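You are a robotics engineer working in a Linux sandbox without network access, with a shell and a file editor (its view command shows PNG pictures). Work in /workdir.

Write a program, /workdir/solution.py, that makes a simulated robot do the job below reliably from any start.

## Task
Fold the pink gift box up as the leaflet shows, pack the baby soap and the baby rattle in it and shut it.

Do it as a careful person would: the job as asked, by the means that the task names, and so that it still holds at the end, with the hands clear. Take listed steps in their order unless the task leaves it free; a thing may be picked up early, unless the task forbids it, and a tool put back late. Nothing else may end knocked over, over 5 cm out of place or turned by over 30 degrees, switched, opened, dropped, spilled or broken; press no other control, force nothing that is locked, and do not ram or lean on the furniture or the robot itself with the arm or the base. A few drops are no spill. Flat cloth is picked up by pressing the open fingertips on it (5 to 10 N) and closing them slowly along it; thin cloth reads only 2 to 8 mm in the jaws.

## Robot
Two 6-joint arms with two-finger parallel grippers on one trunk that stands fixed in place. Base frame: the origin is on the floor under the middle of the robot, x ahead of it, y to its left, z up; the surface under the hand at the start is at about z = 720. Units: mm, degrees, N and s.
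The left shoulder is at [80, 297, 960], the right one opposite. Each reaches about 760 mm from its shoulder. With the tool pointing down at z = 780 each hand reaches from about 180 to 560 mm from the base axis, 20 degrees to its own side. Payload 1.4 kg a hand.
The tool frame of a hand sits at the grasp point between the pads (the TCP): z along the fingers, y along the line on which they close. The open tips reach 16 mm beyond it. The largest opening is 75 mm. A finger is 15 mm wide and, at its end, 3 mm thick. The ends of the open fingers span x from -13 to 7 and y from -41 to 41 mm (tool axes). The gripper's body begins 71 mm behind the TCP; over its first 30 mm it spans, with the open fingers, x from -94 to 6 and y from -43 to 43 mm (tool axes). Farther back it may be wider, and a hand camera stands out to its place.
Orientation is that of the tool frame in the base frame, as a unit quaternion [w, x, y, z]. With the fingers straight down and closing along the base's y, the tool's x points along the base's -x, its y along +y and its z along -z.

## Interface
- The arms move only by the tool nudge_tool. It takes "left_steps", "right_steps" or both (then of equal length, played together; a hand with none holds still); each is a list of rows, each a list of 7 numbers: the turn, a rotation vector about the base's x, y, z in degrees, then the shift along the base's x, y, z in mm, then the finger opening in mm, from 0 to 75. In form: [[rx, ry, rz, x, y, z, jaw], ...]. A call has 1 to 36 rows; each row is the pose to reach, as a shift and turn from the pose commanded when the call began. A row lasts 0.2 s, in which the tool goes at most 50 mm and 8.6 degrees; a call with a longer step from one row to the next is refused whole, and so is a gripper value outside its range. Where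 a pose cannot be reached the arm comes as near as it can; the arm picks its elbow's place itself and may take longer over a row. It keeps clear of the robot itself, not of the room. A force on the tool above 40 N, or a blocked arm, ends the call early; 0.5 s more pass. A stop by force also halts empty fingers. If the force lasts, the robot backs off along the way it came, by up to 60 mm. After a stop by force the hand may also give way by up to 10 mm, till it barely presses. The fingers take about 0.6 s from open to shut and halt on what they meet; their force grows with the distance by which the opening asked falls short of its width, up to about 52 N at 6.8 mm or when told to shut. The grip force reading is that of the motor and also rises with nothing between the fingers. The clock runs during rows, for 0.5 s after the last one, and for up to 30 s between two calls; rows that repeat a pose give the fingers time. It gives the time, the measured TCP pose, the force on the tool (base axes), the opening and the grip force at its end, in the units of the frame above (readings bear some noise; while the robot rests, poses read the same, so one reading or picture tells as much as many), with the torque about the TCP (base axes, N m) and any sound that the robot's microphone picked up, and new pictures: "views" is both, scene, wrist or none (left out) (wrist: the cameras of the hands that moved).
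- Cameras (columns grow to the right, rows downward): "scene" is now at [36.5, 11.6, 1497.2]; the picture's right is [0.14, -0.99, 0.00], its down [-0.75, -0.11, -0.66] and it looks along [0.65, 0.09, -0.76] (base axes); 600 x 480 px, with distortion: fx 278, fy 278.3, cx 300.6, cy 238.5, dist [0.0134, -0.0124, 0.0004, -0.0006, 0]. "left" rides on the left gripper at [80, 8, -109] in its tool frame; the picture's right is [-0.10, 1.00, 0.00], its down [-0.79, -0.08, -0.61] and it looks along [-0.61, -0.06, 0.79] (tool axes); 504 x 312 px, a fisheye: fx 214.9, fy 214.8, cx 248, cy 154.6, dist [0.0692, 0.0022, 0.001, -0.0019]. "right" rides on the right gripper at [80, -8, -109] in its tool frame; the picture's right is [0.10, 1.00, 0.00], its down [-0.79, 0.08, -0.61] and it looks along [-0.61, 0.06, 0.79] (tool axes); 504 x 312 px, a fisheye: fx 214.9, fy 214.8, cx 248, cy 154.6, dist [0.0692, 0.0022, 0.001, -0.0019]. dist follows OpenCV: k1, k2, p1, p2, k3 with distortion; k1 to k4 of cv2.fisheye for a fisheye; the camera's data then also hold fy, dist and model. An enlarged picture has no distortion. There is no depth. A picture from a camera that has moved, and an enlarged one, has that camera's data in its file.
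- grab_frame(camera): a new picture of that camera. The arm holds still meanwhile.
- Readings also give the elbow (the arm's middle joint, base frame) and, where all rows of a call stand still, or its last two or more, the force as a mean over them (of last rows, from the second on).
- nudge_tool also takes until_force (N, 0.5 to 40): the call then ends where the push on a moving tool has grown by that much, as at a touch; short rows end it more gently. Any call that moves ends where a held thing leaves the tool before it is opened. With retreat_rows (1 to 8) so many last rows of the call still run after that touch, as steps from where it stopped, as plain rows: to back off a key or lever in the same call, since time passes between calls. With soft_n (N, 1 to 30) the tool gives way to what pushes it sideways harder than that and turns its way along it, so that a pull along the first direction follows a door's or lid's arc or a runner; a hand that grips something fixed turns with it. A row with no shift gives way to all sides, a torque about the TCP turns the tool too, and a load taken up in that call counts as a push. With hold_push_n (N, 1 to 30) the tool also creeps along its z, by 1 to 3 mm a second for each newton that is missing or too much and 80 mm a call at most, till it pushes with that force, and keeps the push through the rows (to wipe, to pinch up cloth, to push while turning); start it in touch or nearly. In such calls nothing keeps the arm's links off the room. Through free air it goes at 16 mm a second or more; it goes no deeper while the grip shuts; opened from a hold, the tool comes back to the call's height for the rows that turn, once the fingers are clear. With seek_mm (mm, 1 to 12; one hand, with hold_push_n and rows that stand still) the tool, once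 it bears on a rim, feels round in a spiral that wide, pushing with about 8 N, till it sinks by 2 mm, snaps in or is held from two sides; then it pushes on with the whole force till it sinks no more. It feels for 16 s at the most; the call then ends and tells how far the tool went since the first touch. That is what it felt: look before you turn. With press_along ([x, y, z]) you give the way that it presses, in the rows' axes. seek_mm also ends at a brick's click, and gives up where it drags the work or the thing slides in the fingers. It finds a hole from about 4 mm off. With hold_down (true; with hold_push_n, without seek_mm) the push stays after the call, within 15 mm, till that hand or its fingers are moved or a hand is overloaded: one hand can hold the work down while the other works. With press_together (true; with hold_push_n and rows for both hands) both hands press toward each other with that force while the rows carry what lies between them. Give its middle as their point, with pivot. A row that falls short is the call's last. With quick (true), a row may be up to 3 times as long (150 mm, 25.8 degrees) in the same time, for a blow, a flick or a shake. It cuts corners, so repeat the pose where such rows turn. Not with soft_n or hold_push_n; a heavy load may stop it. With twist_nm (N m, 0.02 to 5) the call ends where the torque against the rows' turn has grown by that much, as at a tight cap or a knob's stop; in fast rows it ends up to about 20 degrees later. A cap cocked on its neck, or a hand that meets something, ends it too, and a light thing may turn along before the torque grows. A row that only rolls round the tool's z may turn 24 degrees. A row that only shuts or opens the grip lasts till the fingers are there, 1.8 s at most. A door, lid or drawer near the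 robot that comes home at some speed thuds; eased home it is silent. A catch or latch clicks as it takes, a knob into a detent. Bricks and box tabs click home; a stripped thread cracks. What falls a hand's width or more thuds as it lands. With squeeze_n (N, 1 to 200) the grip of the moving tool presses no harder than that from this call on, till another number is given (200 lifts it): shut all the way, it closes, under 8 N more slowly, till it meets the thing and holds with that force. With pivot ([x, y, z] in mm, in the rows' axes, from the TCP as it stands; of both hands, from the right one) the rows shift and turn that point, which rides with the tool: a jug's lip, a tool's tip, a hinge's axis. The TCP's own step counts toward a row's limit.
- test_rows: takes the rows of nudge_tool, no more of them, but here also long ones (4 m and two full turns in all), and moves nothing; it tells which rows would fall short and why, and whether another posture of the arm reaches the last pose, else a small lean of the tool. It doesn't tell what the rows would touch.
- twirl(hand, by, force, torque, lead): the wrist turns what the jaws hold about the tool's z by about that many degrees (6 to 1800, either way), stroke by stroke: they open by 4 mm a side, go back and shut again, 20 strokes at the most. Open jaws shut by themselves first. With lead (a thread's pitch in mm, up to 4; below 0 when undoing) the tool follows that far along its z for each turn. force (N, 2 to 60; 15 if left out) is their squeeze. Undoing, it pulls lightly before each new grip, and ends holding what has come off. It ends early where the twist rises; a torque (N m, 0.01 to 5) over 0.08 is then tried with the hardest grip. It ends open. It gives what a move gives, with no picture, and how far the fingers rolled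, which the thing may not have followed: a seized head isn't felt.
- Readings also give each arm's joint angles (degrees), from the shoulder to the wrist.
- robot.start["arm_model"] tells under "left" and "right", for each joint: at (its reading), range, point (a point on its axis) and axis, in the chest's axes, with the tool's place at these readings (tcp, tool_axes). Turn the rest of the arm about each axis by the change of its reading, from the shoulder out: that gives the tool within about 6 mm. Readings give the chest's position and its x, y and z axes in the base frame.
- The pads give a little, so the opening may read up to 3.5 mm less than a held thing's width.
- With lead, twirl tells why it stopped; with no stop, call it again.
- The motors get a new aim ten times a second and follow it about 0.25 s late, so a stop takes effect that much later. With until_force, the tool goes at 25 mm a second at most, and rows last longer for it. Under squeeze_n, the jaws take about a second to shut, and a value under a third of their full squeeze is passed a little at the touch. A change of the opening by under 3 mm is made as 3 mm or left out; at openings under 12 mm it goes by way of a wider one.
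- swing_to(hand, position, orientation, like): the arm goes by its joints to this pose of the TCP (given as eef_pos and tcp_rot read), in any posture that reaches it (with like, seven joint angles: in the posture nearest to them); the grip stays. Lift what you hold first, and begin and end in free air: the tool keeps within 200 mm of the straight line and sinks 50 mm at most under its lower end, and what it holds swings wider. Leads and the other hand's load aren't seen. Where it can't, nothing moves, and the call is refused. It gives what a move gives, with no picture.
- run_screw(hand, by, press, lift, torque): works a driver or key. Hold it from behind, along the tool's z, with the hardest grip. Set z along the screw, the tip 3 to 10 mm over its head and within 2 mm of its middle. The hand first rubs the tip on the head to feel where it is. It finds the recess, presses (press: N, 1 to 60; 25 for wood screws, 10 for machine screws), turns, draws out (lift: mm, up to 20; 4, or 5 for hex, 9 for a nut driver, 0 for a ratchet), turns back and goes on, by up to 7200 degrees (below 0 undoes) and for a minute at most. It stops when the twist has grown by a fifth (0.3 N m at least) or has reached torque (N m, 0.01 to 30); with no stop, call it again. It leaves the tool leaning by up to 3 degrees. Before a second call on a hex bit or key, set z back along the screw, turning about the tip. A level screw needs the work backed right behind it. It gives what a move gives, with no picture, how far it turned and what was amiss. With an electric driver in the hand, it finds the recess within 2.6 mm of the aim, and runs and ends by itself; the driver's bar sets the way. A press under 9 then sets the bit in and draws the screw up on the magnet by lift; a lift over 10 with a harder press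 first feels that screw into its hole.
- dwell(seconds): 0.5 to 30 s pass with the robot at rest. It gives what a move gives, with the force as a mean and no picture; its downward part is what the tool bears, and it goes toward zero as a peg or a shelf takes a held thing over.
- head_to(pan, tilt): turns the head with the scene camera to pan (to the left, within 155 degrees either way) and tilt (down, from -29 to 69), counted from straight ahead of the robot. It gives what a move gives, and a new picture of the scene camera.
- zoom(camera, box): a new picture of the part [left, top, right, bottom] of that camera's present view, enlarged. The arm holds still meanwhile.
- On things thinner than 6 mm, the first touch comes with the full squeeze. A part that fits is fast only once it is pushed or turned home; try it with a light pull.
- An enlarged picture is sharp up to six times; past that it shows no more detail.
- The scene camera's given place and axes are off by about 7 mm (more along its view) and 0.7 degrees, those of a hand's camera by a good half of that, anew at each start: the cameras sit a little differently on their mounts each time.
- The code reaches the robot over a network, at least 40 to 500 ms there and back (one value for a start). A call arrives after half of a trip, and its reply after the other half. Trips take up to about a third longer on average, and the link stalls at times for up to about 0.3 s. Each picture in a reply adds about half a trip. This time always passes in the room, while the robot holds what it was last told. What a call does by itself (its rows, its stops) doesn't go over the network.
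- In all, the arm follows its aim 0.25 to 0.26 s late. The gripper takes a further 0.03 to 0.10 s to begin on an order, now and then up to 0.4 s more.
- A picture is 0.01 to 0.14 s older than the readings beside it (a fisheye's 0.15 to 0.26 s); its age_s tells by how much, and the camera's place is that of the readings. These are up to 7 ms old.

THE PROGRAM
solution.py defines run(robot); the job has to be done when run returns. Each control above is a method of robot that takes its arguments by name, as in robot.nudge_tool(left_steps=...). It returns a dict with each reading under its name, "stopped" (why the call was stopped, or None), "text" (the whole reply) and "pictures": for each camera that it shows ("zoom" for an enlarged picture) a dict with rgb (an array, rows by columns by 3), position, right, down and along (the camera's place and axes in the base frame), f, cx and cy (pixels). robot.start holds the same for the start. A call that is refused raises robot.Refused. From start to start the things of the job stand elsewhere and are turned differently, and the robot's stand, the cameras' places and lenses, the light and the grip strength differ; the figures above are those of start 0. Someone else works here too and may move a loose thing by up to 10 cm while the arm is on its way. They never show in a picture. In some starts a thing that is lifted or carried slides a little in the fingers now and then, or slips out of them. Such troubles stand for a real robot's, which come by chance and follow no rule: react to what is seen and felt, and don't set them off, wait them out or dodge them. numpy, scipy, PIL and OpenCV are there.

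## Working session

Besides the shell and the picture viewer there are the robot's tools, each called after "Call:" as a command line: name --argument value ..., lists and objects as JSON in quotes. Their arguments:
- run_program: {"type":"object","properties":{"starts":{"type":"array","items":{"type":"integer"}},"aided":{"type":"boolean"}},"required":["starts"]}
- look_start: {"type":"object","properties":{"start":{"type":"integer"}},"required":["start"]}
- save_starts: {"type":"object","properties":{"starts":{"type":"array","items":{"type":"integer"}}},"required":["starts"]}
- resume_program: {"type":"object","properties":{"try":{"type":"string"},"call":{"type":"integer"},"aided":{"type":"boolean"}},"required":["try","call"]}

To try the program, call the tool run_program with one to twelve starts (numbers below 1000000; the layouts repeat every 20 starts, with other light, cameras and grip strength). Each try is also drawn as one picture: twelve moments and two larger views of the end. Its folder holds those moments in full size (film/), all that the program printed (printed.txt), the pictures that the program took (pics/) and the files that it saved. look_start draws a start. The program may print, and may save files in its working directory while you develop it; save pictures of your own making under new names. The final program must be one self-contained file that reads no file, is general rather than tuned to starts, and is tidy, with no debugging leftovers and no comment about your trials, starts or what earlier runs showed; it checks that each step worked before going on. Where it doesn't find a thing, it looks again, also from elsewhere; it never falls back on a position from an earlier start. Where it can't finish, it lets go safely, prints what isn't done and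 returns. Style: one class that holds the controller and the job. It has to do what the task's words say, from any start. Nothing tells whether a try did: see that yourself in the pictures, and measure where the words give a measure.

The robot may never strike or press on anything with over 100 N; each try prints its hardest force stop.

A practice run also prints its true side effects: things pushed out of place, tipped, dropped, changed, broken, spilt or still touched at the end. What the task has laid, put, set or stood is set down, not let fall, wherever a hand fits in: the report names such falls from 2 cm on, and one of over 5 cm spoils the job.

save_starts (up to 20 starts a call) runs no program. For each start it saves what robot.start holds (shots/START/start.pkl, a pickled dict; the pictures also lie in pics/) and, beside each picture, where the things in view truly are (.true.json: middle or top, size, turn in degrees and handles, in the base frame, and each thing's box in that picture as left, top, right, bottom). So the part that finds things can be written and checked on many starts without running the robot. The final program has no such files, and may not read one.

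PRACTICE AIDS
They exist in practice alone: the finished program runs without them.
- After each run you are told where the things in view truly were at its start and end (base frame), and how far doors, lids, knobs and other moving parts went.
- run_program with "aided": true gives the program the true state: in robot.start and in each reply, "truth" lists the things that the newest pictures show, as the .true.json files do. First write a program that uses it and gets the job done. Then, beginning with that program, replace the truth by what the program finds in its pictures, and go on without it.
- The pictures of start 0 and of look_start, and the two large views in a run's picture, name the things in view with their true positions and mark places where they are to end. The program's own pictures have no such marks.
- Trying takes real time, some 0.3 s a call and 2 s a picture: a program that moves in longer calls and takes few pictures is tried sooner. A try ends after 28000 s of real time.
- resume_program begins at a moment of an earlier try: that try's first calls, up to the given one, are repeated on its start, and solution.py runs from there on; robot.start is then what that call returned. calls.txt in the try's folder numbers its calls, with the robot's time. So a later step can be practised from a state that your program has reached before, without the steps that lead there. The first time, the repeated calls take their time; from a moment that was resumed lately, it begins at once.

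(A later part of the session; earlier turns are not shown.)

```bash
cd /workdir; cat src/20_sight.py src/40_pack.py
```

```text
    # Seeing the box

    def camera(self, hand=None, window=None):
        """A new picture of a hand's camera or else the scene camera, with its calibrated place."""
        name = hand.name if hand else 'scene'
        if window is None:
            picture = self.robot.grab_frame(camera=name)['pictures'][name]
        else:
            picture = self.robot.zoom(camera=name, box=[int(v) for v in window])['pictures']['zoom']
        if hand:
            p, R = self.felt_pose(hand)
            p, R = p + R @ hand.mount[0], R @ hand.mount[1]
        else:
            p = picture['position'] + self.head_shift
            R = self.head_turn @ squared_up([picture[key] for key in ('right', 'down', 'along')])
        return self.developed(picture, p, R, hand)

    @staticmethod
    def developed(picture, p, R, hand):
        """A camera with its picture's pinkness and the part that no black gripper hides."""
        rgb = cv2.GaussianBlur(picture['rgb'].astype(np.float32), (0, 0), 0.8)
        pink, bright = rgb @ np.float32([1, -2, 1]), rgb.max(2)
        black = (bright < 0.37 * np.percentile(bright, 85)) & (pink < 12)
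        black = cv2.morphologyEx(black.astype(np.uint8), cv2.MORPH_OPEN, np.ones((6, 6), np.uint8))
        clear = 1 - cv2.dilate(black, np.ones((7, 7), np.uint8), borderValue=1).astype(np.float32)
        return SimpleNamespace(p=p, R=R, lens=picture, rgb=rgb, pink=pink, clear=clear, hand=hand)

    def close_up(self, points, margin=8):
        """An enlarged scene picture that holds the points."""
        pixels = project(self.overview, np.reshape(points, (-1, 3)))
        middle, half = (pixels.max(0) + pixels.min(0)) / 2, np.ptp(pixels, axis=0) / 2 + margin
        size = np.array(self.overview.pink.shape[::-1])
        half = size * np.clip(max(half / size), 1 / 12, 1 / 2)
        middle = np.clip(middle, half, size - half)
        return self.camera(window=np.r_[middle - half, middle + half])

    def find_box(self, camera):
        """Search the table for the box's outline; gives its x, y and turn, and how well it fits."""
        step, reach = 4.0, 320
        grid = table_grid((150 - reach, 700 + reach), (-400 - reach, 400 + reach), step, CARD)
        pixels = project(camera, grid)
        pink = sample(np.clip(camera.pink / PINK - 1, -1, 1) * camera.clear, pixels)
        pink *= (grid - camera.p) @ camera.R[:, 2] > 0
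        guess = self.place if self.place is not None else [400, 0]
        best = -np.inf, None
        for yaw in range(0, 360, 3):
            shape = np.zeros((int(2 * reach / step),) * 2, np.uint8)
            for points in corners(panel_frames([*guess[:2], yaw], self.angles)):
                rays = points - camera.p
                shadow = camera.p + rays * (TABLE + CARD - camera.p[2]) / rays[:, 2:]
                cells = (shadow[:, :2] - guess[:2] + reach) / step
                cv2.fillPoly(shape, [np.round(cells[:, ::-1]).astype(np.int32)], 1)
            template = 2 * shape.astype(np.float32) - cv2.dilate(shape, np.ones((13, 13), np.uint8))
            score = cv2.matchTemplate(pink, template, cv2.TM_CCORR) / abs(template).sum()
            cell = np.unravel_index(score.argmax(), score.shape)
            if score[cell] > best[0]:
                best = score[cell], np.r_[grid[cell][:2] + reach, yaw]
        return best[1], best[0]

    def fit(self, cameras, reaches, slack, loose=(), camera_slack=None):
        """Fit the box's place, its angles and the cameras' places to the cut edges in the pictures.

        `slack` is how far the box may be from where it is thought to be, `loose` the same for
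        panels' angles, `camera_slack` for the cameras (mm, degrees). Gives the share of the
        edges in view that were found, and the information on all unknowns.
        """
        loose = dict(loose)
        spread = [slack, slack, slack / 2] + [loose.get(name, 0.01) for name in PANELS]
        for camera in cameras:
            spread += list(np.repeat(camera_slack or ((1.5, 0.4) if camera.hand else (0.01, 0.001)), 3))
        prior, moved, first = 1 / np.square(spread), np.zeros(len(spread)), 3 + len(PANELS)
        for reach in reaches:
            frames = panel_frames(self.place, self.angles)
            blocks, misses, looked = [], [], 0
            for k, camera in enumerate(cameras):
                points, number, pixels, normals, found = match_edges(camera, frames, reach)
                points, number, pixels, normals = (v[found] for v in (points, number, pixels, normals))
                miss, *shifted = (((project(camera, points + shift) - pixels) * normals).sum(1)
                                  for shift in np.r_[[ZERO], np.eye(3) * 0.01])
                slope = (np.array(shifted) - miss).T / 0.01
                block = np.zeros((len(miss), len(spread)))
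                block[:, :2] = slope[:, :2]
                block[:, 2] = np.radians(np.cross(points - frames[1][0], slope)[:, 2])
                for j, (panel, R, t) in enumerate(zip(PANELS.values(), *frames)):
                    moment = np.cross(points - R @ panel.pivot - t, slope) @ R @ panel.axis
                    block[:, 3 + j] = np.radians(moment) * MOVES[number, j]
                block[:, first + 6 * k:][:, :6] = -np.c_[slope, np.radians(np.cross(points - camera.p, slope))]
                blocks.append(block)
                misses.append(miss)
                looked += len(found)
            J, miss, scale, step = np.vstack(blocks), np.concatenate(misses), max(0.6, reach / 4), 0 * moved
            for _ in range(5):
                weight = 0.25 / (scale ** 2 + (miss + J @ step) ** 2)
                information = J.T @ (J * weight[:, None]) + np.diag(prior)
                step = -np.linalg.solve(information, J.T @ (weight * miss) + prior * moved)
            moved += step
            self.place = self.place + step[:3]
            self.angles = {name: angle + change for (name, angle), change in zip(self.angles.items(), step[3:])}
            for camera, change in zip(cameras, step[first:].reshape(-1, 6)):
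                camera.p, camera.R = camera.p + change[:3], turn(*change[3:]) @ camera.R
        return np.sum(abs(miss + J @ step) < 1) / max(looked, 20), information

    def scan(self, cameras, unsure):
        """Try each unsure panel at all angles in its range, and keep the one that the pictures bear out."""
        for name, (low, high) in unsure.items():
            later = [k for k, other in enumerate(PANELS) if other in unsure and name in lineage(other)[1:]]
            own = MOVES[:, list(PANELS).index(name)] & ~MOVES[:, later].any(1)
            wanted = own[EDGES[:, 0].astype(int)]

            def support(angle):
                frames = panel_frames(self.place, {**self.angles, name: angle})
                return sum(edge_support(camera, frames, wanted) for camera in cameras)

            self.angles[name] = max(np.arange(low, high + 1, 2.0), key=support)

    def track(self, cameras, slack):
        """Bring the box's place and its unsure angles up to date; tells whether the pictures agree."""
        loose = {name: 3 for name, angle in self.angles.items() if abs(angle) > 1 or name in self.unsure}
        known = {name: angle for name, angle in self.angles.items() if name not in self.unsure}
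        before = self.place, dict(self.angles)
        self.fit(cameras, (3 * slack, 2 * slack, 6, 4), slack, {**loose, **dict.fromkeys(self.unsure, 40)})
        self.angles.update(known)
        self.scan(cameras, self.unsure)
        found = self.fit(cameras, (5, 3, 2, 2), slack, loose)[0] > 0.4
        if found:
            self.angles.update(known)
            self.unsure = {}
        else:
            self.place, self.angles = before
        return found

    def box_close_up(self, margin=8):
        return self.close_up(np.vstack(corners(panel_frames(self.place, self.angles))), margin)

    def look(self, hand=None, slack=4):
        """Measure the box anew, with the panels for which `self.unsure` gives a range of angles."""
        self.wait(0.5)
        if self.track([self.box_close_up()] + ([self.camera(hand)] if hand else []), slack):
            return
        self.place, _ = self.find_box(self.camera())
        if not self.track([self.box_close_up(20)], 6):
            raise RuntimeError('the box is not to be seen as it should be')

    # Calibrating the cameras and the arms on the flat blank

    def calibrate_scene(self):
        for hand in self.hands:
            self.park(hand)
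        self.reply = self.robot.head_to(pan=0, tilt=62)
        self.wait(0.5)
        self.overview = self.camera()
        self.place, score = self.find_box(self.overview)
        if score < 0.4:
            raise RuntimeError('the flat box is not to be seen')
        camera = self.box_close_up()
        p, R = camera.p, camera.R
        self.fit([camera], (10, 6, 4, 2, 2), 20, camera_slack=(6, 0.6))
        self.head_turn, self.head_shift = camera.R @ R.T, camera.p - p

    def survey(self, hand):
        """Note where the hand's camera truly is at these readings, by what it sees of the blank."""
        camera, place = self.camera(hand), self.place
        if not hand.views:
            seen, _ = self.find_box(camera)
            about = turn(z=place[2] - seen[2])
            camera.p, camera.R = about @ (camera.p - [*seen[:2], 0]) + [*place[:2], 0], about @ camera.R
        share, information = self.fit([camera], (20, 14, 10, 6, 4, 3, 2, 2), 0.01, camera_slack=(20, 4))
        if share > 0.5:
            spread = np.linalg.inv(information)[-6:, -6:] + np.diag([0.5] * 3 + [0.02] * 3)
            hand.views.append(SimpleNamespace(q=self.felt_joints(hand), p=camera.p, R=camera.R,
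                                              weight=np.linalg.cholesky(np.linalg.inv(spread)).T))
            if len(hand.views) < 3:
                self.calibrate_hands()

    def sight_fingertips(self, hand):
        """Note where the hand's camera sees the ends of its own open fingers."""
        picture = self.robot.zoom(camera=hand.name, box=[168, 100, 328, 200])['pictures']['zoom']
        bright = cv2.GaussianBlur(picture['rgb'].max(2).astype(np.float32), (0, 0), 0.8)
        dark = bright < (np.percentile(bright, 5) + np.median(bright[:len(bright) // 4])) / 2
        dark = cv2.morphologyEx(dark.astype(np.uint8), cv2.MORPH_OPEN, np.ones((3, 3), np.uint8))
        _, labels, sizes, _ = cv2.connectedComponentsWithStats(dark)
        ends = []
        for label in np.argsort(-sizes[1:, cv2.CC_STAT_AREA])[:2] + 1:
            rows, columns = np.nonzero(labels == label)
            ends.append([columns[rows <= rows.min() + 4].mean(), rows.min()])
        if len(ends) == 2:
            hand.tips.append((np.array(sorted(ends)) - [picture['cx'], picture['cy']]) / picture['f'])

    def calibrate_hands(self):
        """Solve for the arms' errors, the cameras' mounts and the scene camera's error on the table."""
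        middle = np.array([*self.place[:2], 0])
        spread = [0.6] * 3 + [2.5] * 3 + [15] * 3 + [0.3, 0.5, 0.3] + [4] * 3 + [0.4] * 3

        def mount(hand, change):
            return hand.given_mount[0] + change[:3], hand.given_mount[1] @ turn(*change[3:])

        @cache
        def hand_misfit(number, own, scene):
            hand, own = self.hands[number], np.array(own)
            about, shift = turn(z=scene[2]), np.r_[scene[:2], 0]
            seat, tilt = mount(hand, own[12:])
            q = np.mean([view.q for view in hand.views] or [hand.home], 0)
            misses = [own / spread, (true_pose(hand, q, own[:12])[0] - forward(hand, q)[0]) / 5]
            if hand.tips:
                rays = (FINGERTIPS - seat) @ tilt
                misses.append((rays[:, :2] / rays[:, 2:] - np.median(hand.tips, 0)).ravel() / 0.002)
            for view in hand.views:
                p, R = true_pose(hand, view.q, own[:12])
                misses.append(view.weight @ np.r_[p + R @ seat - about @ (view.p - middle) - middle - shift,
                                                  turn_of(R @ tilt @ (about @ view.R).T)])
            return np.concatenate(misses)

        def misfit(unknowns):
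            return np.concatenate([unknowns[36:] / [12, 12, 0.7]] + [
                hand_misfit(k, tuple(unknowns[18 * k:][:18]), tuple(unknowns[36:])) for k in (0, 1)])

        unknowns = least_squares(misfit, np.zeros(39), loss='soft_l1', f_scale=2, ftol=1e-3,
                                 x_scale=spread * 2 + [12, 12, 0.7]).x
        about, shift = turn(z=unknowns[38]), np.r_[unknowns[36:38], 0]
        for hand, own in zip(self.hands, unknowns[:36].reshape(2, 18)):
            hand.error, hand.mount = own[:12], mount(hand, own[12:])
            hand.way = way(*true_pose(hand, hand.q), hand.way.jaw)
            for view in hand.views:
                view.p, view.R = about @ (view.p - middle) + middle + shift, about @ view.R
        eye = self.overview.lens['position']
        self.head_shift = about @ (eye + self.head_shift - middle) + middle + shift - eye
        self.head_turn = about @ self.head_turn
        self.place = self.place + unknowns[36:]

    def calibrate(self, views):
        for hand in self.hands:
            for x, y, z, yaw, roll, pitch in SURVEY[:views]:
                R = turn(z=yaw * hand.side) @ DOWN @ turn(y=-pitch) @ turn(x=roll * hand.side)
                self.swing(hand, way([x, y * hand.side, TABLE + z], R, OPEN))
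                self.wait(0.5)
                if len(hand.tips) < 3:
                    self.sight_fingertips(hand)
                self.survey(hand)
            self.park(hand)
        self.calibrate_hands()

    # Finding and carrying the things

    @staticmethod
    def find_thing(camera, thing, middle, reach):
        """Search a square of the table for the round mark on a thing, then for its outline round the mark."""
        grid = table_grid(*np.add.outer(middle, [-reach, reach]), 1, THINGS_TOP)
        pixels = project(camera, grid)
        rgb = sample(camera.rgb, pixels)
        tint = thing.tint(*np.moveaxis(rgb, 2, 0)) / (rgb.max(2) + 1)
        tint[sample(camera.clear, pixels) < 0.99] = np.nan
        inner, outer = (np.array([np.roll(tint, np.round(radius * heading(angle)).astype(int), (0, 1))
                                  for angle in range(0, 360, 20)]) for radius in thing.mark + np.array([-2.5, 2.5]))
        contrast = np.sort(np.nan_to_num(inner - outer), 0)[2:9].mean(0)
        x, y, _ = grid[np.unravel_index(contrast.argmax(), contrast.shape)]
        if contrast.max() < 0.13:
            return False
        probes = thing.outline[:, 1:3] + np.array([-2, 2])[:, None, None] * thing.outline[:, 5:]

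        def support(yaw):
            pixels = project(camera, laid_at(probes, (x, y, yaw), thing.rim))
            inside, outside = sample(camera.rgb, pixels)
            step = np.linalg.norm(inside - outside, axis=1) / (np.linalg.norm(inside, axis=1) + 1)
            return np.mean(np.tanh(step / 0.15) * sample(camera.clear, pixels).min(0))

        thing.place = np.array([x, y, max(range(-180, 180), key=support)])
        return True

    def locate(self, thing):
        """Find a thing with the scene camera; failing that, with the hands' cameras from above."""
        side = thing.hand.side
        squares = [] if thing.place is None else [(thing.place[:2], 120)]
        for middle, reach in squares + [((490, y * side), 270) for y in (300, 0, -300)]:
            camera = self.close_up(laid_at(reach * np.array(list(product((-1, 1), repeat=2))), (*middle, 0), 0))
            if self.find_thing(camera, thing, middle, reach):
                return
        for hand, y in product(self.hands[::side], (400, 160)):
            self.swing(hand, way([370, y * hand.side, TABLE + 240], DOWN, OPEN))
            self.wait(0.5)
            found = self.find_thing(self.camera(hand), thing, (470, y * hand.side), 270)
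            self.park(hand)
            if found:
                return
        raise RuntimeError(f'the {thing.name} is not to be seen')

    def is_packed(self, thing):
        outline = laid_at(thing.outline[:, 1:3], thing.place, 0) - [*self.place[:2], TABLE]
        x, y, _ = (outline @ turn(z=self.place[2])).T
        return abs(x).max() < 76 and y.min() > -55 and y.max() < 63

    def seats(self, thing):
        return [(*laid_at(np.array(seat[:2]), self.place, 0)[:2], self.place[2] + seat[2]) for seat in thing.seats]

    def stands(self, thing):
        """Ways to lay a thing down on the barest spot of table beside the workplace."""
        side, step = thing.hand.side, 3
        grid = table_grid((260, 540), (310, 490), step) * [1, side, 1]
        camera = self.close_up(grid)
        pixels = project(camera, grid)
        rgb = sample(camera.rgb, pixels)
        hue = rgb / (rgb.sum(2, keepdims=True) + 1)
        odd = (abs(hue - np.median(hue, (0, 1))).sum(2) > 0.07) | (sample(camera.clear, pixels) < 0.5)
        cost = cv2.blur(odd.astype(np.float32), (35, 45))
        cost += np.hypot(grid[..., 0] - 400, grid[..., 1] - 390 * side) / 2000
        inner = np.s_[22:-22, 22:-22]
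        x, y, _ = grid[inner].reshape(-1, 3)[cost[inner].argmin()]
        offset = (thing.outline[:, 2].min() + thing.outline[:, 2].max()) / 2
        return [(*laid_at(np.array([0, -offset]), (x, y, yaw), 0)[:2], yaw)
                for yaw in (90, -90, 60, 120, -60, -120, 30, 150, -30, -150, 0, 180)]

    def plan_carry(self, thing, goals):
        """A grip, a goal and a height to carry at with which the hand stays in reach and clear of all else.

        Tall things may stand behind this one, so the hand does not reach much beyond it.
        """
        hand, start = thing.hand, thing.place
        obstacles = np.vstack([raised_card(panel_frames(self.place, self.angles))] + [
            laid_at(other.outline[:, 1:3], other.place, THINGS_TOP + CARD)
            for other in self.things if other is not thing and other.place is not None])
        farthest = max(540, laid_at(thing.outline[:, 1:3], start, 0)[:, 0].max() + 30)
        for roll, pitch, (y, yaw, width) in product((0, 9, -9), (10, 0, 22, 34, 45, -15), thing.grips):
            R = turn(z=yaw) @ tool_axes([1, 0, 0]) @ turn(y=-pitch) @ turn(x=roll)
            height = 2.5 + 6 * abs(sind(pitch)) + (width + 12) / 2 * abs(sind(roll))
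            grip = way([0, y, height] - R @ TIP, R, width + 12)
            pick = self.placed(vary(grip, jaw=min(OPEN, width + 26)), start)
            if (hull(pick) @ [1, 0, -0.3]).max() + 0.3 * TABLE > farthest or not self.can_reach(hand, [pick], obstacles):
                continue
            for goal in goals:
                put = self.placed(grip, goal)
                under = np.linspace(pick.p[:2], put.p[:2], 12)
                near = np.linalg.norm(obstacles[:, None, :2] - under, axis=2).min(1) < 100
                lift = UP * (obstacles[near, 2].max(initial=TABLE + 10) + 22 - TABLE)
                if self.can_reach(hand, [put, vary(put, lift), vary(pick, lift)], obstacles):
                    return SimpleNamespace(grip=grip, width=width, goal=goal, lift=lift)
        return None

    def touch_down(self, hand, pose, force):
        """Lower the hand till it bears on something; gives how far above the pose that is."""
        self.go(hand, [vary(pose, UP * 8)], speed=10)
        self.go(hand, [vary(pose, force=-UP * force)] * 2, speed=3)
        return -self.shortfall(hand)[2]

    def pick_up(self, thing, plan):
        """Look at the thing once more from close by, grip it and lift it; tells whether it was still there."""
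        hand, seen = thing.hand, thing.place
        pick = self.placed(vary(plan.grip, jaw=OPEN), seen)
        above = vary(pick, plan.lift if plan.lift[2] > 110 else -110 * pick.R[:, 2])
        self.swing(hand, vary(above, [min(0, 400 - above.p[0]), 0, max(0, TABLE + 150 - above.p[2])]))
        self.go(hand, [above], speed=15)
        self.wait(0.5)
        if not self.find_thing(self.camera(hand), thing, seen[:2], 70) or abs(wrap(thing.place - seen)).max() > 20:
            return False
        pick = self.placed(vary(plan.grip, jaw=min(OPEN, plan.width + 26)), thing.place)
        self.go(hand, [vary(pick, UP * min(60, above.p[2] - pick.p[2]))], speed=15)
        floor = self.touch_down(hand, vary(pick, -UP * 2.5), 8)
        if floor > 10:
            raise RuntimeError(f'the fingers have not got down beside the {thing.name}')
        self.go(hand, [vary(pick, UP * floor)] * 2)
        self.set_jaw(hand, 0, squeeze_n=thing.squeeze)
        self.set_jaw(hand, 0, 4)
        self.check_grip(thing, plan)
        hand.loaded = True
        self.go(hand, [vary(hand.way, UP * 15)], speed=4)
        self.go(hand, [vary(pick, plan.lift, jaw=0)], speed=12)
        self.check_grip(thing, plan)
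        return True

    def check_grip(self, thing, plan):
        if abs(self.opening(thing.hand) - plan.width) > 6:
            raise RuntimeError(f'the {thing.name} is not between the fingers')

    def put_down(self, thing, plan):
        hand, put = thing.hand, self.placed(vary(plan.grip, jaw=0), plan.goal)
        self.swing(hand, vary(put, plan.lift))
        self.check_grip(thing, plan)
        floor = self.touch_down(hand, put, 4)
        self.go(hand, [vary(put, UP * (floor - 1))] * 2)
        hand.loaded, thing.place = False, np.array(plan.goal)
        self.set_jaw(hand, plan.grip.jaw, 4)
        self.go(hand, [vary(hand.way, UP * 25)], speed=5)
        self.go(hand, [vary(put, UP * max(70, plan.lift[2]), jaw=plan.grip.jaw)], speed=15)

    def carry(self, thing, into_box):
        """Move a thing into the box if that is asked and one grip will do, or else to a stand."""
        plan = into_box and self.plan_carry(thing, self.seats(thing)) or self.plan_carry(thing, self.stands(thing))
        if not plan:
            raise RuntimeError(f'the {thing.name} is out of reach')
        if self.pick_up(thing, plan):
            self.put_down(thing, plan)
        self.park(thing.hand)
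```

```bash
cd /workdir; cat src/30_fold.py
```

```text
    # Holding and moving the box

    def hover(self, hand, pose):
        """Swing to a pose of the box frame, and make sure from there that the box still lies as it did."""
        self.swing(hand, self.placed(pose))
        place = self.place
        self.look(hand)
        if abs(self.place - place).max() > 15:
            raise RuntimeError('the box has been moved')

    def rise(self, hand, height=100):
        """Take the load off the hand and lift it to at least this height."""
        unloaded = vary(hand.way, force=ZERO)
        self.go(hand, [unloaded, vary(unloaded, UP * max(0, TABLE + height - unloaded.p[2]))], speed=15)

    def hold(self, hand, pose):
        """Press the card to the table."""
        unloaded = vary(pose, force=ZERO)
        self.hover(hand, vary(unloaded, UP * 80))
        self.work(hand, [vary(unloaded, UP * 10)], speed=15)
        self.work(hand, [unloaded, pose], speed=3)

    def drag_blank(self, goal):
        """Press on the flat box and slide it toward the goal. To turn it takes both hands, far apart."""
        change = wrap(goal - self.place)
        if norm(change[:2]) > 30:
            change = np.r_[capped(change[:2], 110), 0]
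            choices = [[(hand, pressing((x, y), 19))] for x in (0, -35, 35) for y in (40, 0, 90, -50, 150)
                       for hand in self.hands]
        else:
            change[2] = np.clip(change[2], -20, 20)
            choices = [[(self.left, pressing(front, 17)), (self.right, pressing(back, 17))]
                       for back in ((0, 230), (-55, 195), (55, 195), (-55, 150), (0, 135))
                       for front in ((0, -150), (0, -95))]
        ends = [(place, raised_card(panel_frames(place, self.angles))) for place in (self.place, self.place + change)]
        grips = next((grips for grips in choices if all(
            self.can_reach(hand, [self.placed(vary(pose, UP * lift), place) for lift in (0, 80)], card)
            for hand, pose in grips for place, card in ends)), None)
        if grips is None:
            raise RuntimeError('no hand can reach the box')
        for hand, pose in grips:
            self.hold(hand, pose)
        pulls = {hand.name: capped(self.placed(pose, self.place + change).p - hand.way.p, 10) / 2
                 for hand, pose in grips}
        for share in (0.25, 0.5, 0.75, 1, 1, 1, 1):
            poses = [(hand, self.placed(pose, self.place + share * change)) for hand, pose in grips]
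            self.play(*[(hand, self.line(hand, [vary(pose, force=pose.force + pulls[hand.name])] * 2))
                        for hand, pose in poses])
            pulls = {hand.name: capped(pulls[hand.name] + self.shortfall(hand) * [1, 1, 0] / 7, 13)
                     for hand, _ in grips}
        self.play(*[(hand, self.line(hand, [vary(pose, force=ZERO)])) for hand, pose in poses])
        self.place = self.place + change
        for hand, _ in grips:
            self.rise(hand)
            self.park(hand)
        self.look(slack=8)

    def carry_tray(self, goal):
        """Take the box by its finished front wall and slide it to the goal."""
        self.clamp_front(0)
        self.place = goal
        self.work(self.left, [astride_front(23, 10, squeeze=9)] * 2, speed=4, turning=2)
        self.unclamp()
        self.park(self.left)
        self.look(slack=8)

    # Folding a panel with one hand

    def land(self, hand, name):
        """Set the open fingers down astride the crease and the panel; gives the inner one's inset."""
        inset = min(64, SPAN - 4 - width_to_edge(name, 0, 0, self.angles[name]))
        self.work(hand, [straddle(name, inset, -2.2, SPAN, lift=10)], speed=20)
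        self.work(hand, [straddle(name, inset, -2.2, SPAN), straddle(name, inset, -2.2, SPAN, pin=21, press=6)], 3.4)
        return inset

    def pinch_up(self, hand, name):
        """Pinch a nearly flat panel's edge and roll the hand to lift it."""
        start, length, top = self.angles[name], FOLDS[name][2], 36
        edge = width_to_edge(name, 0, 0, start)
        inset = self.land(hand, name)
        self.work(hand, [straddle(name, inset, -2.2, inset + edge, squeeze=squeeze, pin=21, press=6)
                         for squeeze in (4, 9, 9)], squeeze_n=13 if start < 6 else 10)
        inset, poses = self.opening(hand) + TIP_GAP - edge, []
        for roll in np.linspace(-2.2, top, 11)[1:]:
            slope = np.degrees(np.arcsin(min(0.707, sind(start + 2) + inset * sind(roll) / length)))
            poses.append(straddle(name, inset, roll, width_to_edge(name, inset, roll, roll + slope),
                                  squeeze=8, pin=27 - 4 * roll / top))
        self.work(hand, poses)
        self.work(hand, [straddle(name, inset, top, self.opening(hand) + TIP_GAP, pin=22),
                         straddle(name, inset, top - 8, SPAN, pin=19), straddle(name, inset, 8, SPAN, pin=17),
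                         straddle(name, inset, 8, SPAN), straddle(name, inset, 8, SPAN, lift=8)], 8, 6)

    def sweep_over(self, hand, name, bend, seconds, most_press):
        """Push a raised panel over to `bend` and hold it; tells whether the fingers' span allowed that."""
        start, top = self.angles[name], 38
        inset = self.land(hand, name)
        in_full = inset > FOLDS[name][2] + 2 or bend < 127
        if not in_full:
            bend, seconds = min(bend, 145 if inset > 44 else 126), 0
        poses = []
        for k in np.linspace(0, 1, 9):
            roll = top * max(0, (k - 0.25) / 0.75)
            angle = start + (min(bend, 90 + top) - start) * k
            poses.append(straddle(name, inset, roll, width_to_edge(name, inset, roll, angle), pin=22, press=4 * k))
        lever, over = inset * sind(top) + 1, []
        for angle in np.linspace(134, bend, 2 + int((bend - 136) / 6)) if bend > 134 else []:
            press = min(most_press, 8 + (angle - 134) * 0.67)
            x, z = lever * heading(angle) + CARD / 2 * heading(angle - 90) + [inset, -2.5]
            pose = straddle(name, inset, np.degrees(np.arctan2(z, x)), np.hypot(x, z), pin=27 - press, press=press)
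            over.append(vary(pose, force=pose.force - 0.1 * press * np.r_[FOLDS[name][1], 0]))
        self.work(hand, poses + over + (poses + over)[-1:], squeeze_n=25)
        if seconds:
            self.wait(seconds)
        self.work(hand, over[-2::-1][::2] + poses[:1:-2] + [straddle(name, inset, 0, SPAN, pin=19),
                  straddle(name, inset, 0, SPAN), straddle(name, inset, 0, SPAN, lift=8)], 10, 6)
        return in_full

    def fold_up(self, hand, name, goal, bend, seconds=0, most_press=0):
        """Fold a panel, stage by stage, till it stays at the goal's angle or more."""
        ears = [other for other, panel in PANELS.items() if panel.parent == name]
        for stage in range(11):
            if stage == 0 or hand.adrift:
                self.rise(hand)
                self.hover(hand, straddle(name, 20, -2.2, SPAN, lift=80))
            start = self.angles[name]
            if start >= goal:
                self.rise(hand)
                return
            self.unsure = {name: (start - 14, min(start + 70, 110)), **{ear: (-50, 5) for ear in ears if start > 55}}
            if start < 32:
                self.pinch_up(hand, name)
            elif self.sweep_over(hand, name, bend, seconds, most_press):
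                bend, most_press = bend + 3, most_press + 2
            self.look(hand)
        raise RuntimeError(f'the {name} does not stay up')

    # Folding the ears

    def at_ear(self, name, angle, lever, jaw, facing, skew=0):
        """The fingers either side of where an ear would be at this angle, `lever` from its crease."""
        sx, sy = np.sign(PANELS[name].outline[0])
        lean, yaw = cosd(self.angles[PANELS[name].parent]), np.clip(angle, skew, 163)
        R = tool_axes(np.cross(-UP, facing * np.array([-sx * sind(yaw), sy * cosd(yaw), 0])))
        tips = [sx * (86.5 + 42 * lean - lever * sind(angle)), sy * (63.4 + lever * cosd(angle)),
                34 + lever * sind(angle) * lean]
        return way(tips - R @ TIP, R, jaw)

    def reach_down(self, hand, name, pose):
        """Bring the fingers down round an ear; tells whether they have got there."""
        self.hover(hand, vary(pose, UP * 55))
        self.unsure = {PANELS[name].parent: (78, 98), name: (-50, 115)}
        self.work(hand, [vary(pose, UP * 55), pose], speed=12)
        return self.shortfall(hand)[2] > -8

    def fork_ear(self, hand, name):
        """Take an ear loosely between the fingers and swing it far past square.

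        The wrist cannot turn that far with a near ear that leans outward, which takes two goes.
        """
        start = self.angles[name]
        if 'left' in name:
            facing, lever, skew, bend, back = 1, 45, 0, 163, 96
        elif start < -8:
            facing, lever, skew, bend, back = 1, 45, 0, 58, 30
        else:
            facing, lever, skew, bend, back = -1, 36, 32, 163, 96

        def fork(angle, jaw):
            return self.at_ear(name, angle, lever, jaw, facing, skew)

        if self.reach_down(hand, name, fork(start, 44)):
            start = max(start, skew)
            self.work(hand, [fork(start, 6)] * 2)
            self.work(hand, [fork(angle, 6) for angle in np.r_[np.linspace(start, bend, 10), bend, bend,
                                                               np.linspace(bend, back, 6)]], 12, 7.5)
            self.work(hand, [fork(back - 12, 26)], turning=7.5)

    def pinch_ear(self, hand, name, bend):
        """Take the corner between an ear and its side in the fingers and squeeze it together."""
        def pinch(angle, reach):
            half = 90 - angle / 2
            jaw = min(OPEN, 2 * reach * sind(half) + CARD / cosd(half) - TIP_GAP)
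            return self.at_ear(name, 180 - half, reach * cosd(half) - 6, jaw, 1 if 'left' in name else -1)

        start = self.angles[name]
        if self.reach_down(hand, name, vary(pinch(start, 26), jaw=OPEN)):
            poses = [pinch(*stage) for stage in np.linspace((start, 30), (bend, 42), 10)]
            self.work(hand, poses + poses[-1:], squeeze_n=25)
            self.work(hand, poses[-2:0:-2] + [vary(pinch(85, 26), jaw=OPEN)], 10, 6)

    def fold_ear(self, hand, name):
        bend = 158
        for _ in range(7):
            if self.angles[name] > 85:
                return
            if self.angles[name] < 62:
                self.fork_ear(hand, name)
            else:
                self.pinch_ear(hand, name, bend)
                bend = min(bend + 5, 172)
            self.rise(hand, 105)
            self.look(hand)
        raise RuntimeError(f'the {name} does not stay in')

    def square_side(self, name):
        """Hold a side upright for a while; its crease creeps to where it is held."""
        hand = self.left
        for push in (1, 2.5, 4):
            if self.angles[name] < 89:
                poses = [vary(straddle(name, inset, 0, 30, lift=lift), [0, 35, 0])
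                         for inset, lift in ((15, 85), (15, 35), (28.5 + push, 35))]
                self.hover(hand, poses[0])
                self.unsure = {name: (78, 98)}
                self.work(hand, poses[1:2], speed=15)
                self.work(hand, poses[2:], speed=3)
                self.wait(8)
                self.work(hand, poses[1::-1], speed=12)
                self.look(hand)

    # Folding the front wall

    def push_over(self):
        """Wedge a finger under the inner wall, stand it up with the front wall and tip it over the ears."""
        hand, top, inner = self.left, self.angles['top'], self.angles['inner']

        def push(front, top, inner, overlap, force):
            edge, along, normal = along_panels((front, 53.2), (top, 6.7), (inner, 51.1))
            if front + top + inner < 45:
                along, normal = heading(135), heading(45)
            return profile(np.maximum(edge - overlap * along - 2 * normal, [-np.inf, 5]), 45, 46.2, force * normal)

        edge = along_panels((self.angles['front'], 53.2), (top, 6.7), (inner, 51.1))[0][0]
        self.hover(hand, profile((edge - 25, 70), 45, 46.2))
        self.unsure = ROLLED
        self.work(hand, [profile((edge - 15, 7), 45, 46.2)], speed=15)
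        self.work(hand, [profile((edge - 5, 5), 45, 46.2), push(0, top, inner, 12, 0.5)], speed=4)
        self.work(hand, [push(front, top, inner, overlap, force)
                         for front, overlap, force in ((8, 14, 2), (16, 17, 2.5), (30, 22, 3))])
        self.work(hand, [push(front, top, inner, 26, 3.3) for front in (45, 60, 75, 90)])
        self.work(hand, [push(90, angle, inner, 26, 9) for angle in np.linspace(top, 90, 7)])
        self.work(hand, [push(90, 90, inner + 15, 26, 9)] * 6)
        self.work(hand, [push(front, angle, inner, 26, force) for front, angle, force
                         in ((90, 70, 5), (90, 45, 2), (70, 45, 1), (45, 45, 0), (30, 45, 0))], speed=10)

    def roll_over(self):
        """Stand the front wall up, draw the inner wall down against it and push its tabs home."""
        hand = self.left

        def astride(inner_tip, height, force, squeeze=0):
            y, z = np.subtract(inner_tip, (-68.2, height))
            return profile((-68.2, height), np.degrees(np.arctan2(z, y)), np.hypot(y, z), force, squeeze,
                           at=int(height > 35))

        self.swing(hand, self.placed(profile((-140, 60), 45, SPAN)))
        self.angles.update(front=90, top=82, inner=98)
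        self.unsure = ROLLED
        self.work(hand, [profile(tip, 45, SPAN, force) for tip, force in (
            ((-118, 22), (0, 0)), ((-100, 24), (2, 1)), ((-92, 29), (3, 2)), ((-80, 36), (5, 2)), ((-69, 40), (7, 0)))])
        self.work(hand, [astride((-26, 72), 36, (6.5, 0)), astride((-27, 57), 36, (4, -3))], squeeze_n=45)
        self.work(hand, [astride((-27, 43), 34, (3, -5)), astride((-30, 26), 26, (3, -6))])
        self.work(hand, [astride((-34, 20), 20, (3, -3))] * 2)
        self.set_jaw(hand, 22)
        self.work(hand, [astride((-45, 20), 20, (2, 0))])
        for squeeze in (24, 30):
            self.set_jaw(hand, 0, 5, squeeze_n=squeeze)
            for height, push in ((22, 0), (18, 18), (14, 30), (12, 0)):
                self.work(hand, [astride((-58, height), height, (1, -push), 9)] * 2, squeeze_n=squeeze)
            shut = self.opening(hand) < 11 and self.fingertip(hand, 1)[2] > 10
            self.work(hand, [astride((-53, 10), 10, (0, 0), -4)] * 2 + [astride((-53, 22), 22, (0, 0), -4)] * 2)
            if 'click' in self.heard or shut:
                break
        self.rise(hand, 110)

    def press_tabs(self):
        """Bear down on the front wall's top, right over its tabs."""
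        hand, pose = self.left, vary(pressing((0, -62), 30, tool_axes([-1, 0, 0]), OPEN), UP * 54)
        self.hover(hand, vary(pose, UP * 30, force=ZERO))
        self.work(hand, [vary(pose, force=ZERO)] + [pose] * 5, speed=4)
        self.rise(hand, 110)

    # Raising the back wall and the lid

    def lift_lid(self):
        """Take the lid by its flap and lift it, so that a finger fits under it afterwards."""
        hand, flap = self.right, self.angles['flap']

        def grip(back, width, lift=0, force=0):
            lean = max(-18, 90 - back - flap)
            point, _, normal = along_panels((back, 175.9), (90 - back - lean, 22 + lift))
            return profile(point - normal * width / 2, lean, width, force * heading(90 - back), at=0, end=-1)

        start = self.angles['back']
        self.hover(hand, grip(start, 35, 45))
        self.unsure = {'back': (0, 45), 'lid': (0, 20)}
        self.work(hand, [grip(start, 35), grip(start, 2.4), grip(start, 2.4)], speed=12, squeeze_n=25)
        self.work(hand, [grip(back, 2.4, force=0.7 + back / 90) for back in np.r_[np.linspace(start, 50, 6), [50] * 3]],
                  16, 6)
        self.work(hand, [grip(35, 2.4), grip(20, 2.4), grip(20, 35), grip(20, 35, 45)], 16, 6)
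        self.work(hand, [profile((-290, 140), 20, 5.2, end=-1)], speed=20)
        self.look(hand)

    def raise_back(self):
        """Wedge the fingers under the lid and push it up till the back wall meets the ears."""
        hand, start, lid = self.right, self.angles['back'], self.angles['lid']

        def fingers(upper_tip, force):
            return profile(upper_tip - 5.2 * heading(55), 55, 5.2, force, at=0, end=-1)

        def wedge(back, overlap, force, gap=0):
            tip = along_panels((back, 53.1), (lid, 122.8))[0] - overlap * heading(126) - 3 * heading(36) - [gap, 0]
            return fingers(np.maximum(tip, [-np.inf, 8.5]), force * heading(36))

        def push(back, force, bent=0, gap=0):
            point, _, normal = along_panels((back, 53.1), (lid + bent, 85))
            return fingers(point - normal * (3 + gap), force * normal)

        self.swing(hand, self.placed(vary(wedge(start, 16, 0, 45), UP * 50)))
        self.unsure = {'back': (0, 65), 'lid': (0, 50)}
        self.work(hand, [wedge(start, 16, 0, 25), wedge(start, 16, 0)], speed=8)
        self.work(hand, [wedge(start + 6, 20, 1), wedge(start + 14, 26, 1.4), wedge(max(40, start + 20), 33, 1.6),
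                         wedge(max(54, start + 25), 33, 1.8)], speed=8)
        self.work(hand, [push(back, 2.2) for back in (65, 75, 85, 90)] + [push(90, 2.6, bent=8)], speed=10)
        self.wait(5)
        self.work(hand, [push(80, 1.5), push(65, 0.5), push(54, 0), push(44, 0, gap=50)], speed=12)

    def clamp_front(self, force):
        """Grip the front wall and bear down, against the tipping that raising the lid brings."""
        self.hover(self.left, astride_front(85, 36))
        self.work(self.left, [astride_front(22, 36)], speed=15)
        self.work(self.left, [astride_front(22, 10, squeeze=9)] * 2, squeeze_n=40)
        self.work(self.left, [vary(astride_front(22, 10, squeeze=9), force=-UP * force, at=TIP - [0, 45, 0])])

    def unclamp(self):
        unloaded = vary(self.left.way, force=ZERO)
        self.go(self.left, [unloaded, unloaded, vary(unloaded, jaw=36)])
        self.rise(self.left, 110)
```

```bash
cd /workdir; cat src/45_shut.py src/50_job.py; cat dev/j3.py b2.sh dev/tr.sh; cat dev/trace.py
```

```text
    # Shutting the lid

    @staticmethod
    def on_lid(back, lid, along, press=0.0, drag=0.0, at=-1.0, gap=0.0, heel=0.0):
        """The open right hand with its front fingertip `along` the lid and the other raised by `heel`."""
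        point, outward, normal = along_panels((back, 53.1), (lid, along))
        lean = min(55, 180 - back - lid - heel)
        return profile(point - normal * (2 + gap) - SPAN * heading(lean), lean, SPAN,
                       press * normal + drag * outward, at=at, end=-1)

    def set_stop(self):
        """Bear down on the front wall with the upper finger of the left hand, the lower one before the wall."""
        hand, stop = self.left, profile((-72, 36.5), 62, 24, at=-1)
        self.hover(hand, vary(stop, [0, -35, 50]))
        for _ in range(3):
            self.work(hand, [vary(stop, [0, -20, 7])], speed=15)
            self.work(hand, [vary(stop, UP * 7)] * 2 + [stop, vary(stop, force=[0, 2, -10])], speed=3)
            if self.shortfall(hand)[2] < 8:
                self.work(hand, [vary(stop, force=[0, 4, -22])])
            if self.shortfall(hand)[2] < 8:
                return stop
            self.work(hand, [vary(stop, [0, -20, -10])])
            stop = vary(stop, [0, 3, 0])
        raise RuntimeError('the left hand slips off the front wall')

    def lower_lid(self):
        """With the left hand as a stop at the front wall, push the lid over till its wings are in."""
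        left, right, lid = self.left, self.right, self.angles['lid']
        stop = self.set_stop()
        self.unsure = {'back': (30, 92), 'lid': (0, 96), 'flap': (10, 80)}
        self.swing(right, self.placed(self.on_lid(54, lid, 72, gap=45)))
        self.work(right, [self.on_lid(54, lid, 72)], speed=12)
        self.work(left, [vary(stop, force=[0, 7, -22])])
        self.work(right, [self.on_lid(back, max(lid, bent), 72, press, heel=4)
                          for back, bent, press in ((65, 5, 1), (75, 10, 1.5), (85, 16, 2), (90, 22, 2.4))])
        self.work(right, [self.on_lid(90, angle, 66.5 + angle / 4, 3, 1, heel=4) for angle in (30, 40, 50, 58)])
        _, y, z = self.fingertip(right, -1)
        along = 81 + np.clip(8 - (66.7 - y) * sind(58) - (z - 54.7) * cosd(58), -5, 15)
        self.work(right, [self.on_lid(90, 60, along, 3, 1, heel=heel) for heel in (4, 0)])
        self.work(right, [self.on_lid(90, 60, along, 6, at=0), self.pin_lid(60, 0)])
        self.angles.update(back=90, lid=60)
        self.work(left, [vary(stop, force=[0, 4, -12]), stop, vary(stop, [0, -45, 15]), vary(stop, [0, -50, 62])], 12)

    def pin_lid(self, lid, flap):
        """The right hand pins the box at the lid's hinge, the harder the farther the flap is bent."""
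        press = np.interp(flap, [80, 104], [9, 19])
        return self.on_lid(90, lid, 84, press, np.interp(flap, [80, 104], [-2, -1]), 1 - 4.4 / press)

    def check_pin(self):
        """Make sure that the right hand's rear finger is on the lid and that the lid is still half open."""
        rear, front = self.fingertip(self.right, 1), self.fingertip(self.right, -1)
        if rear[1] > 67 or rear[2] < 51 or front[2] < 85:
            raise RuntimeError('the right hand has slipped on the lid')

    def tuck_flap(self):
        """Bend the flap under with the left hand while the right lowers it past the front wall."""
        left, right, rest, lean = self.left, self.right, self.angles['flap'], 62

        def tuck(lid, flap, gap=0, share=1.0):
            point, _, normal = (v * [-1, 1] for v in along_panels((90, 53.1), (lid, 122.8), (flap, 36)))
            slope, ahead = lid + flap - 90, np.interp(flap, [rest, 80, 95, 104], [5, 14, 10, 0])
            force = share * 0.17 * np.clip(flap - rest, 0, 0.4 * flap + 9) / cosd(ahead) * heading(slope + ahead - 90)
            tip = point - 3 * normal - np.interp(slope - lean, [-8, 8], [0, 5.2]) * heading(lean)
            return profile(tip - gap * heading(lean - 90), lean, 5.2, force, at=0)

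        def together(tucks, pins):
            self.play((left, self.line(left, map(self.placed, tucks), 99, 99)),
                      (right, self.line(right, map(self.placed, pins), 99, 99)))

        self.unsure = {'back': (30, 92), 'lid': (0, 96), 'flap': (0, 110)}
        self.work(left, [vary(tuck(60, rest, 20), UP * 10), vary(tuck(60, rest), UP * 4)], speed=12)
        for low, high in ((rest, 75), (75, 90), (90, 104)):
            flaps = np.linspace(low, high, 6)[1:]
            together([tuck(60, flap) for flap in flaps], [self.pin_lid(60, flap) for flap in flaps])
            if high < 100:
                self.check_pin()
        for lids in np.split(np.linspace(61.5, 72, 8), 2):
            together([tuck(lid, 104.5) for lid in lids], [self.pin_lid(lid, 104) for lid in lids])
        together([tuck(72, 100, 3, share) for share in (0.7, 0.4, 0.1)]
                 + [vary(tuck(72, 100, gap, 0), UP * gap * 0.4) for gap in (12, 25, 45)],
                 [self.pin_lid(74, flap) for flap in (98, 90, 80, 80, 80, 80)])
        self.angles.update(lid=74, flap=98)

    def press_lid(self):
        self.unsure = {'back': (30, 92), 'lid': (0, 96)}
        self.work(self.right, [self.on_lid(90, lid, 84, 11, at=0) for lid in (78, 84, 90, 90)])
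        self.work(self.right, [self.on_lid(90, 90, 84), self.on_lid(90, 90, 84, gap=70)], speed=10)
        self.angles.update(back=88, lid=93, flap=87)

    # The job

    def centre_box(self, slack=(16, 25, 4)):
        """Slide the box to the workplace unless it lies near enough."""
        for _ in range(7):
            if (abs(wrap(self.place - WORKPLACE)) < slack).all():
                return
            (self.carry_tray if self.angles['front'] > 84 else self.drag_blank)(WORKPLACE)
        raise RuntimeError('the box does not follow the hands')

    def get_bearings(self):
        self.calibrate_scene()
        self.calibrate(4)

    def make_room(self):
        """Lay the things aside, out of the way of the blank and of the hands that fold it."""
        for thing in self.things:
            for _ in range(5):
                self.locate(thing)
                if abs(thing.place[1]) > 345:
                    break
                self.carry(thing, into_box=False)
            else:
                raise RuntimeError(f'the {thing.name} is still in the way')

    def lay_out_blank(self):
        self.look(slack=8)
        self.centre_box((10, 12, 3))
        self.calibrate(len(SURVEY))

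    def fold_sides(self):
        """Fold up both sides. The inner wall is lifted a little first, so that a finger fits under it later."""
        for name, *how in (('inner', 7, 124), ('right side', 88, 158, 6, 17), ('left side', 88, 158, 6, 17)):
            self.look()
            if self.angles[name] < how[0]:
                self.centre_box()
                self.fold_up(self.left, name, *how)
        self.park(self.left)

    def fold_ears(self):
        """Fold in the ears at each end with one hand, while the other holds the box."""
        for end, hand, holder, spot in (
                ('back', self.right, self.left, pressing((0, -95), 17, turn(x=28) @ tool_axes([0, -1, 0]))),
                ('front', self.left, self.right, pressing((0, 200), 16, jaw=OPEN))):
            self.look()
            self.centre_box()
            self.hold(holder, spot)
            for side in ('right', 'left'):
                self.fold_ear(hand, f'{side} {end} ear')
            self.park(hand)
            self.rise(holder)
            self.park(holder)

    def fold_front(self):
        """Raise the front wall, roll it over the ears and make sure that its tabs have clicked home."""
        self.look()
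        if self.angles['front'] < 84:
            for name in ('right side', 'left side'):
                self.square_side(name)
            self.park(self.left)
            self.hold(self.right, pressing((11, 22), 20, turn(z=14) @ tool_axes([-1, 0, 0]) @ turn(y=28)))
            self.heard = ''
            if self.angles['front'] < 20:
                self.push_over()
            self.roll_over()
            self.rise(self.right)
            self.park(self.right)
            self.park(self.left)
            self.look()
        if self.heard.count('click') < 2 and self.angles['front'] > 84:
            self.press_tabs()
            self.park(self.left)
        if 'click' not in self.heard or self.angles['front'] < 84:
            raise RuntimeError('the tabs have not clicked home')
        self.angles.update(dict.fromkeys(('front', 'right side', 'left side', 'right front ear', 'left front ear'), 90),
                           top=82, inner=98)

    def fold_wings_and_flap(self):
        for name, *how in (('right wing', 86, 158, 5, 10), ('left wing', 86, 158, 5, 10), ('flap', 55, 107, 7)):
            self.look()
            if self.angles[name] < how[0]:
                self.centre_box((14, 20, 3))
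                self.fold_up(self.right, name, *how)
                self.park(self.right)

    def fold_back(self):
        """Raise the back wall. It springs back half way till the shut lid holds it."""
        self.look()
        self.centre_box((10, 12, 3))
        self.clamp_front(10)
        if self.angles['back'] + self.angles['lid'] < 10:
            self.lift_lid()
        self.raise_back()
        self.unclamp()
        self.park(self.left)
        self.park(self.right)
        self.look()
        if self.angles['back'] < 28:
            raise RuntimeError('the back wall has not come up')

    def pack(self):
        for _ in range(8):
            self.look()
            for thing in self.things:
                self.locate(thing)
            outside = [thing for thing in self.things if not self.is_packed(thing)]
            if not outside:
                return
            self.carry(outside[0], into_box=True)
        raise RuntimeError('the things do not lie in the box')

    def shut(self):
        """Lower the lid, tuck its flap in and press it home; then see that it stays so by itself."""
        self.look()
        if self.angles['back'] + self.angles['lid'] < 174:
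            self.centre_box()
            self.lower_lid()
            self.look(self.left)
            self.check_pin()
            self.tuck_flap()
            self.look(self.left)
            if self.angles['flap'] < 78:
                raise RuntimeError('the flap has stayed outside')
            self.press_lid()
            self.park(self.left)
            self.park(self.right)
        self.wait(10)
        self.unsure = {'back': (40, 92), 'lid': (0, 96)}
        self.look()
        if self.angles['back'] + self.angles['lid'] < 174:
            raise RuntimeError('the lid does not stay shut')

    def let_go(self):
        """From wherever the hands are: lower what they still carry, open them a little and draw them back."""
        for hand in self.hands:
            hand.q = self.readings(hand)
            hand.way = way(*true_pose(hand, hand.q), hand.way.jaw)
            hand.aim = hand.q, hand.way.jaw
        for hand in self.hands:
            loaded, hand.loaded = hand.loaded, False
            with suppress(RuntimeError, self.robot.Refused):
                if loaded and self.opening(hand) > 8:
                    self.go(hand, [vary(hand.way, UP * (TABLE + 21 - hand.way.p[2]))], until_force=12)
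            with suppress(RuntimeError, self.robot.Refused):
                hand.q = self.readings(hand)
                hand.way = way(*true_pose(hand, hand.q), min(OPEN, self.opening(hand) + 14))
                self.set_jaw(hand, hand.way.jaw, 4)
                if hand.way.p[2] < TABLE + 170:
                    self.go(hand, [vary(hand.way, -40 * hand.way.R[:, 2])])
                    self.rise(hand, 130)
        for hand in self.hands:
            with suppress(RuntimeError, self.robot.Refused):
                self.park(hand)

    def run(self):
        steps = {'find the box': self.get_bearings, 'make room': self.make_room, 'lay out the blank': self.lay_out_blank,
                 'fold up the sides': self.fold_sides, 'fold in the ears': self.fold_ears,
                 'lock the front wall': self.fold_front, 'fold the wings and the flap': self.fold_wings_and_flap,
                 'raise the back wall': self.fold_back, 'pack the things': self.pack, 'shut the lid': self.shut}
        for number, (name, step) in enumerate(steps.items()):
            for _ in range(5):
                try:
                    step()
                    break
                except (RuntimeError, self.robot.Refused) as trouble:
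                    print(f'Trouble in the step "{name}": {trouble}')
                    self.let_go()
            else:
                print('Not done:', '; '.join(list(steps)[number:]))
                return
        print('The box is folded, packed and shut.')


def run(robot):
    GiftBoxJob(robot).run()
def job(s,r):
    trace(s,r); s.run()
#!/bin/bash
cd /workdir; ./b.sh src/*.py dev/rec.py dev/trace.py "$@"
#!/bin/bash
# tr.sh RUN FROM TO [grep]
awk -v a=$2 -v b=$3 '$1>=a && $1<=b' /workdir/runs/$1/trace.txt | egrep "${4:-.}" | sed 's/  */ /g; s/\[ /[/g; s/\. / /g; s/\.\]/]/g; s/top=82([0-9]*) //; s/inner=98([0-9]*) //' | cut -c1-${W:-190}

import sys
SHORT={'right side':'sR','left side':'sL','right front ear':'eFR','left front ear':'eFL','right back ear':'eBR','left back ear':'eBL','right wing':'wR','left wing':'wL'}
def trace(s,r):
    """write a line per move / look to trace.txt"""
    f=open('trace.txt','w'); last={}
    def changes():
        o=[f'{SHORT.get(k,k)}={v:g}' for k,v in r.true.items() if k in PANELS and abs(v-last.get(k,0))>.45]; last.update({k:v for k,v in r.true.items() if k in PANELS and abs(v-last.get(k,0))>.45}); return ' '.join(o)
    def who():
        return [x for x in traceback.extract_stack() if x.filename==__FILE__ and x.name not in('work','go','play','who','swing','look','hover','wait','run','job','wrapped','rise','looked','tag','together','set_jaw','park','tr','ft','lg')][-1:]
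    def tag(): w=who(); return f'{w[0].name}:{w[0].lineno}' if w else ''
    def wrapf(name):
        old=getattr(s,name)
        def wrapped(*a,**k):
            try: return old(*a,**k)
            finally:
                if s.place is not None and 'calibrate' not in tag() and not(name=='wait' and a[0]<1):
                    hs=[p[0] for p in a] if name=='play' else []
                    print(r.n,int(s.reply['time_s']),tag(),*[f"{h.name[0]} {s.fingertip(h,1).round().astype(int)}{s.fingertip(h,-1).round().astype(int)} j{s.opening(h):.0f} g{s.reply[h.name+'_finger_force']:.0f} F{np.round(np.array(s.reply[h.name+'_ft_force'])@turn(z=s.place[2])).astype(int)}" for h in hs],r.true.get('place'),r.true.get('tilt') or '',changes(),s.reply.get('heard') or '',file=f,flush=True)
        setattr(s,name,wrapped)
    wrapf('play'); wrapf('wait')
    oldl=s.look; oldt=s.track; sh=[]
    def tr(*a): v=oldt(*a); sh.append(int(v)); return v
    s.track=tr
    def looked(*a,**k):
        sh.clear(); un=dict(s.unsure)
        try: return oldl(*a,**k)
        finally:
            print(r.n,'LOOK',tag(),sh,'err',wrap(s.place-r.true['place']) if 'place' in r.true else s.place,' '.join(f'{SHORT.get(n,n)}={s.angles[n]:.0f}({r.true.get(n,np.nan):.0f})' for n in PANELS if n in un or abs(s.angles[n]-r.true.get(n,s.angles[n]))>4),changes(),file=f,flush=True)
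    s.look=looked
    oldf=s.find_thing
    def ft(cam,th,*a):
        v=oldf(cam,th,*a); t=r.true.get(th.name[5:])
        e=wrap(th.place-[*laid_at(np.array([0,17.5 if 'soap' in th.name else 27]),(t[0],t[1],t[3]),0)[:2],t[3]]) if v and t is not None else ''
        print(r.n,'FIND',tag(),th.name,cam.hand.name if cam.hand else 'scene',v,th.place,'err',e,'true',t,file=f,flush=True); return v
    s.find_thing=ft
    oldp=s.plan_carry
    def lg(th,goals):
        v=oldp(th,goals); print(r.n,'PLAN',th.name,v and (v.width,v.grip.p,turn_of(v.grip.R@DOWN.T),np.array(v.goal),v.lift),file=f,flush=True); return v
    s.plan_carry=lg
    oldg=s.let_go
    def gone():
        e=sys.exc_info(); print(r.n,'TROUBLE',repr(e[1]),[f'{x.name}:{x.lineno}' for x in traceback.extract_tb(e[2])][1:],file=f,flush=True); print('   at call',r.n); oldg()
    s.let_go=gone
    s.__dict__['_f']=lambda:f
```

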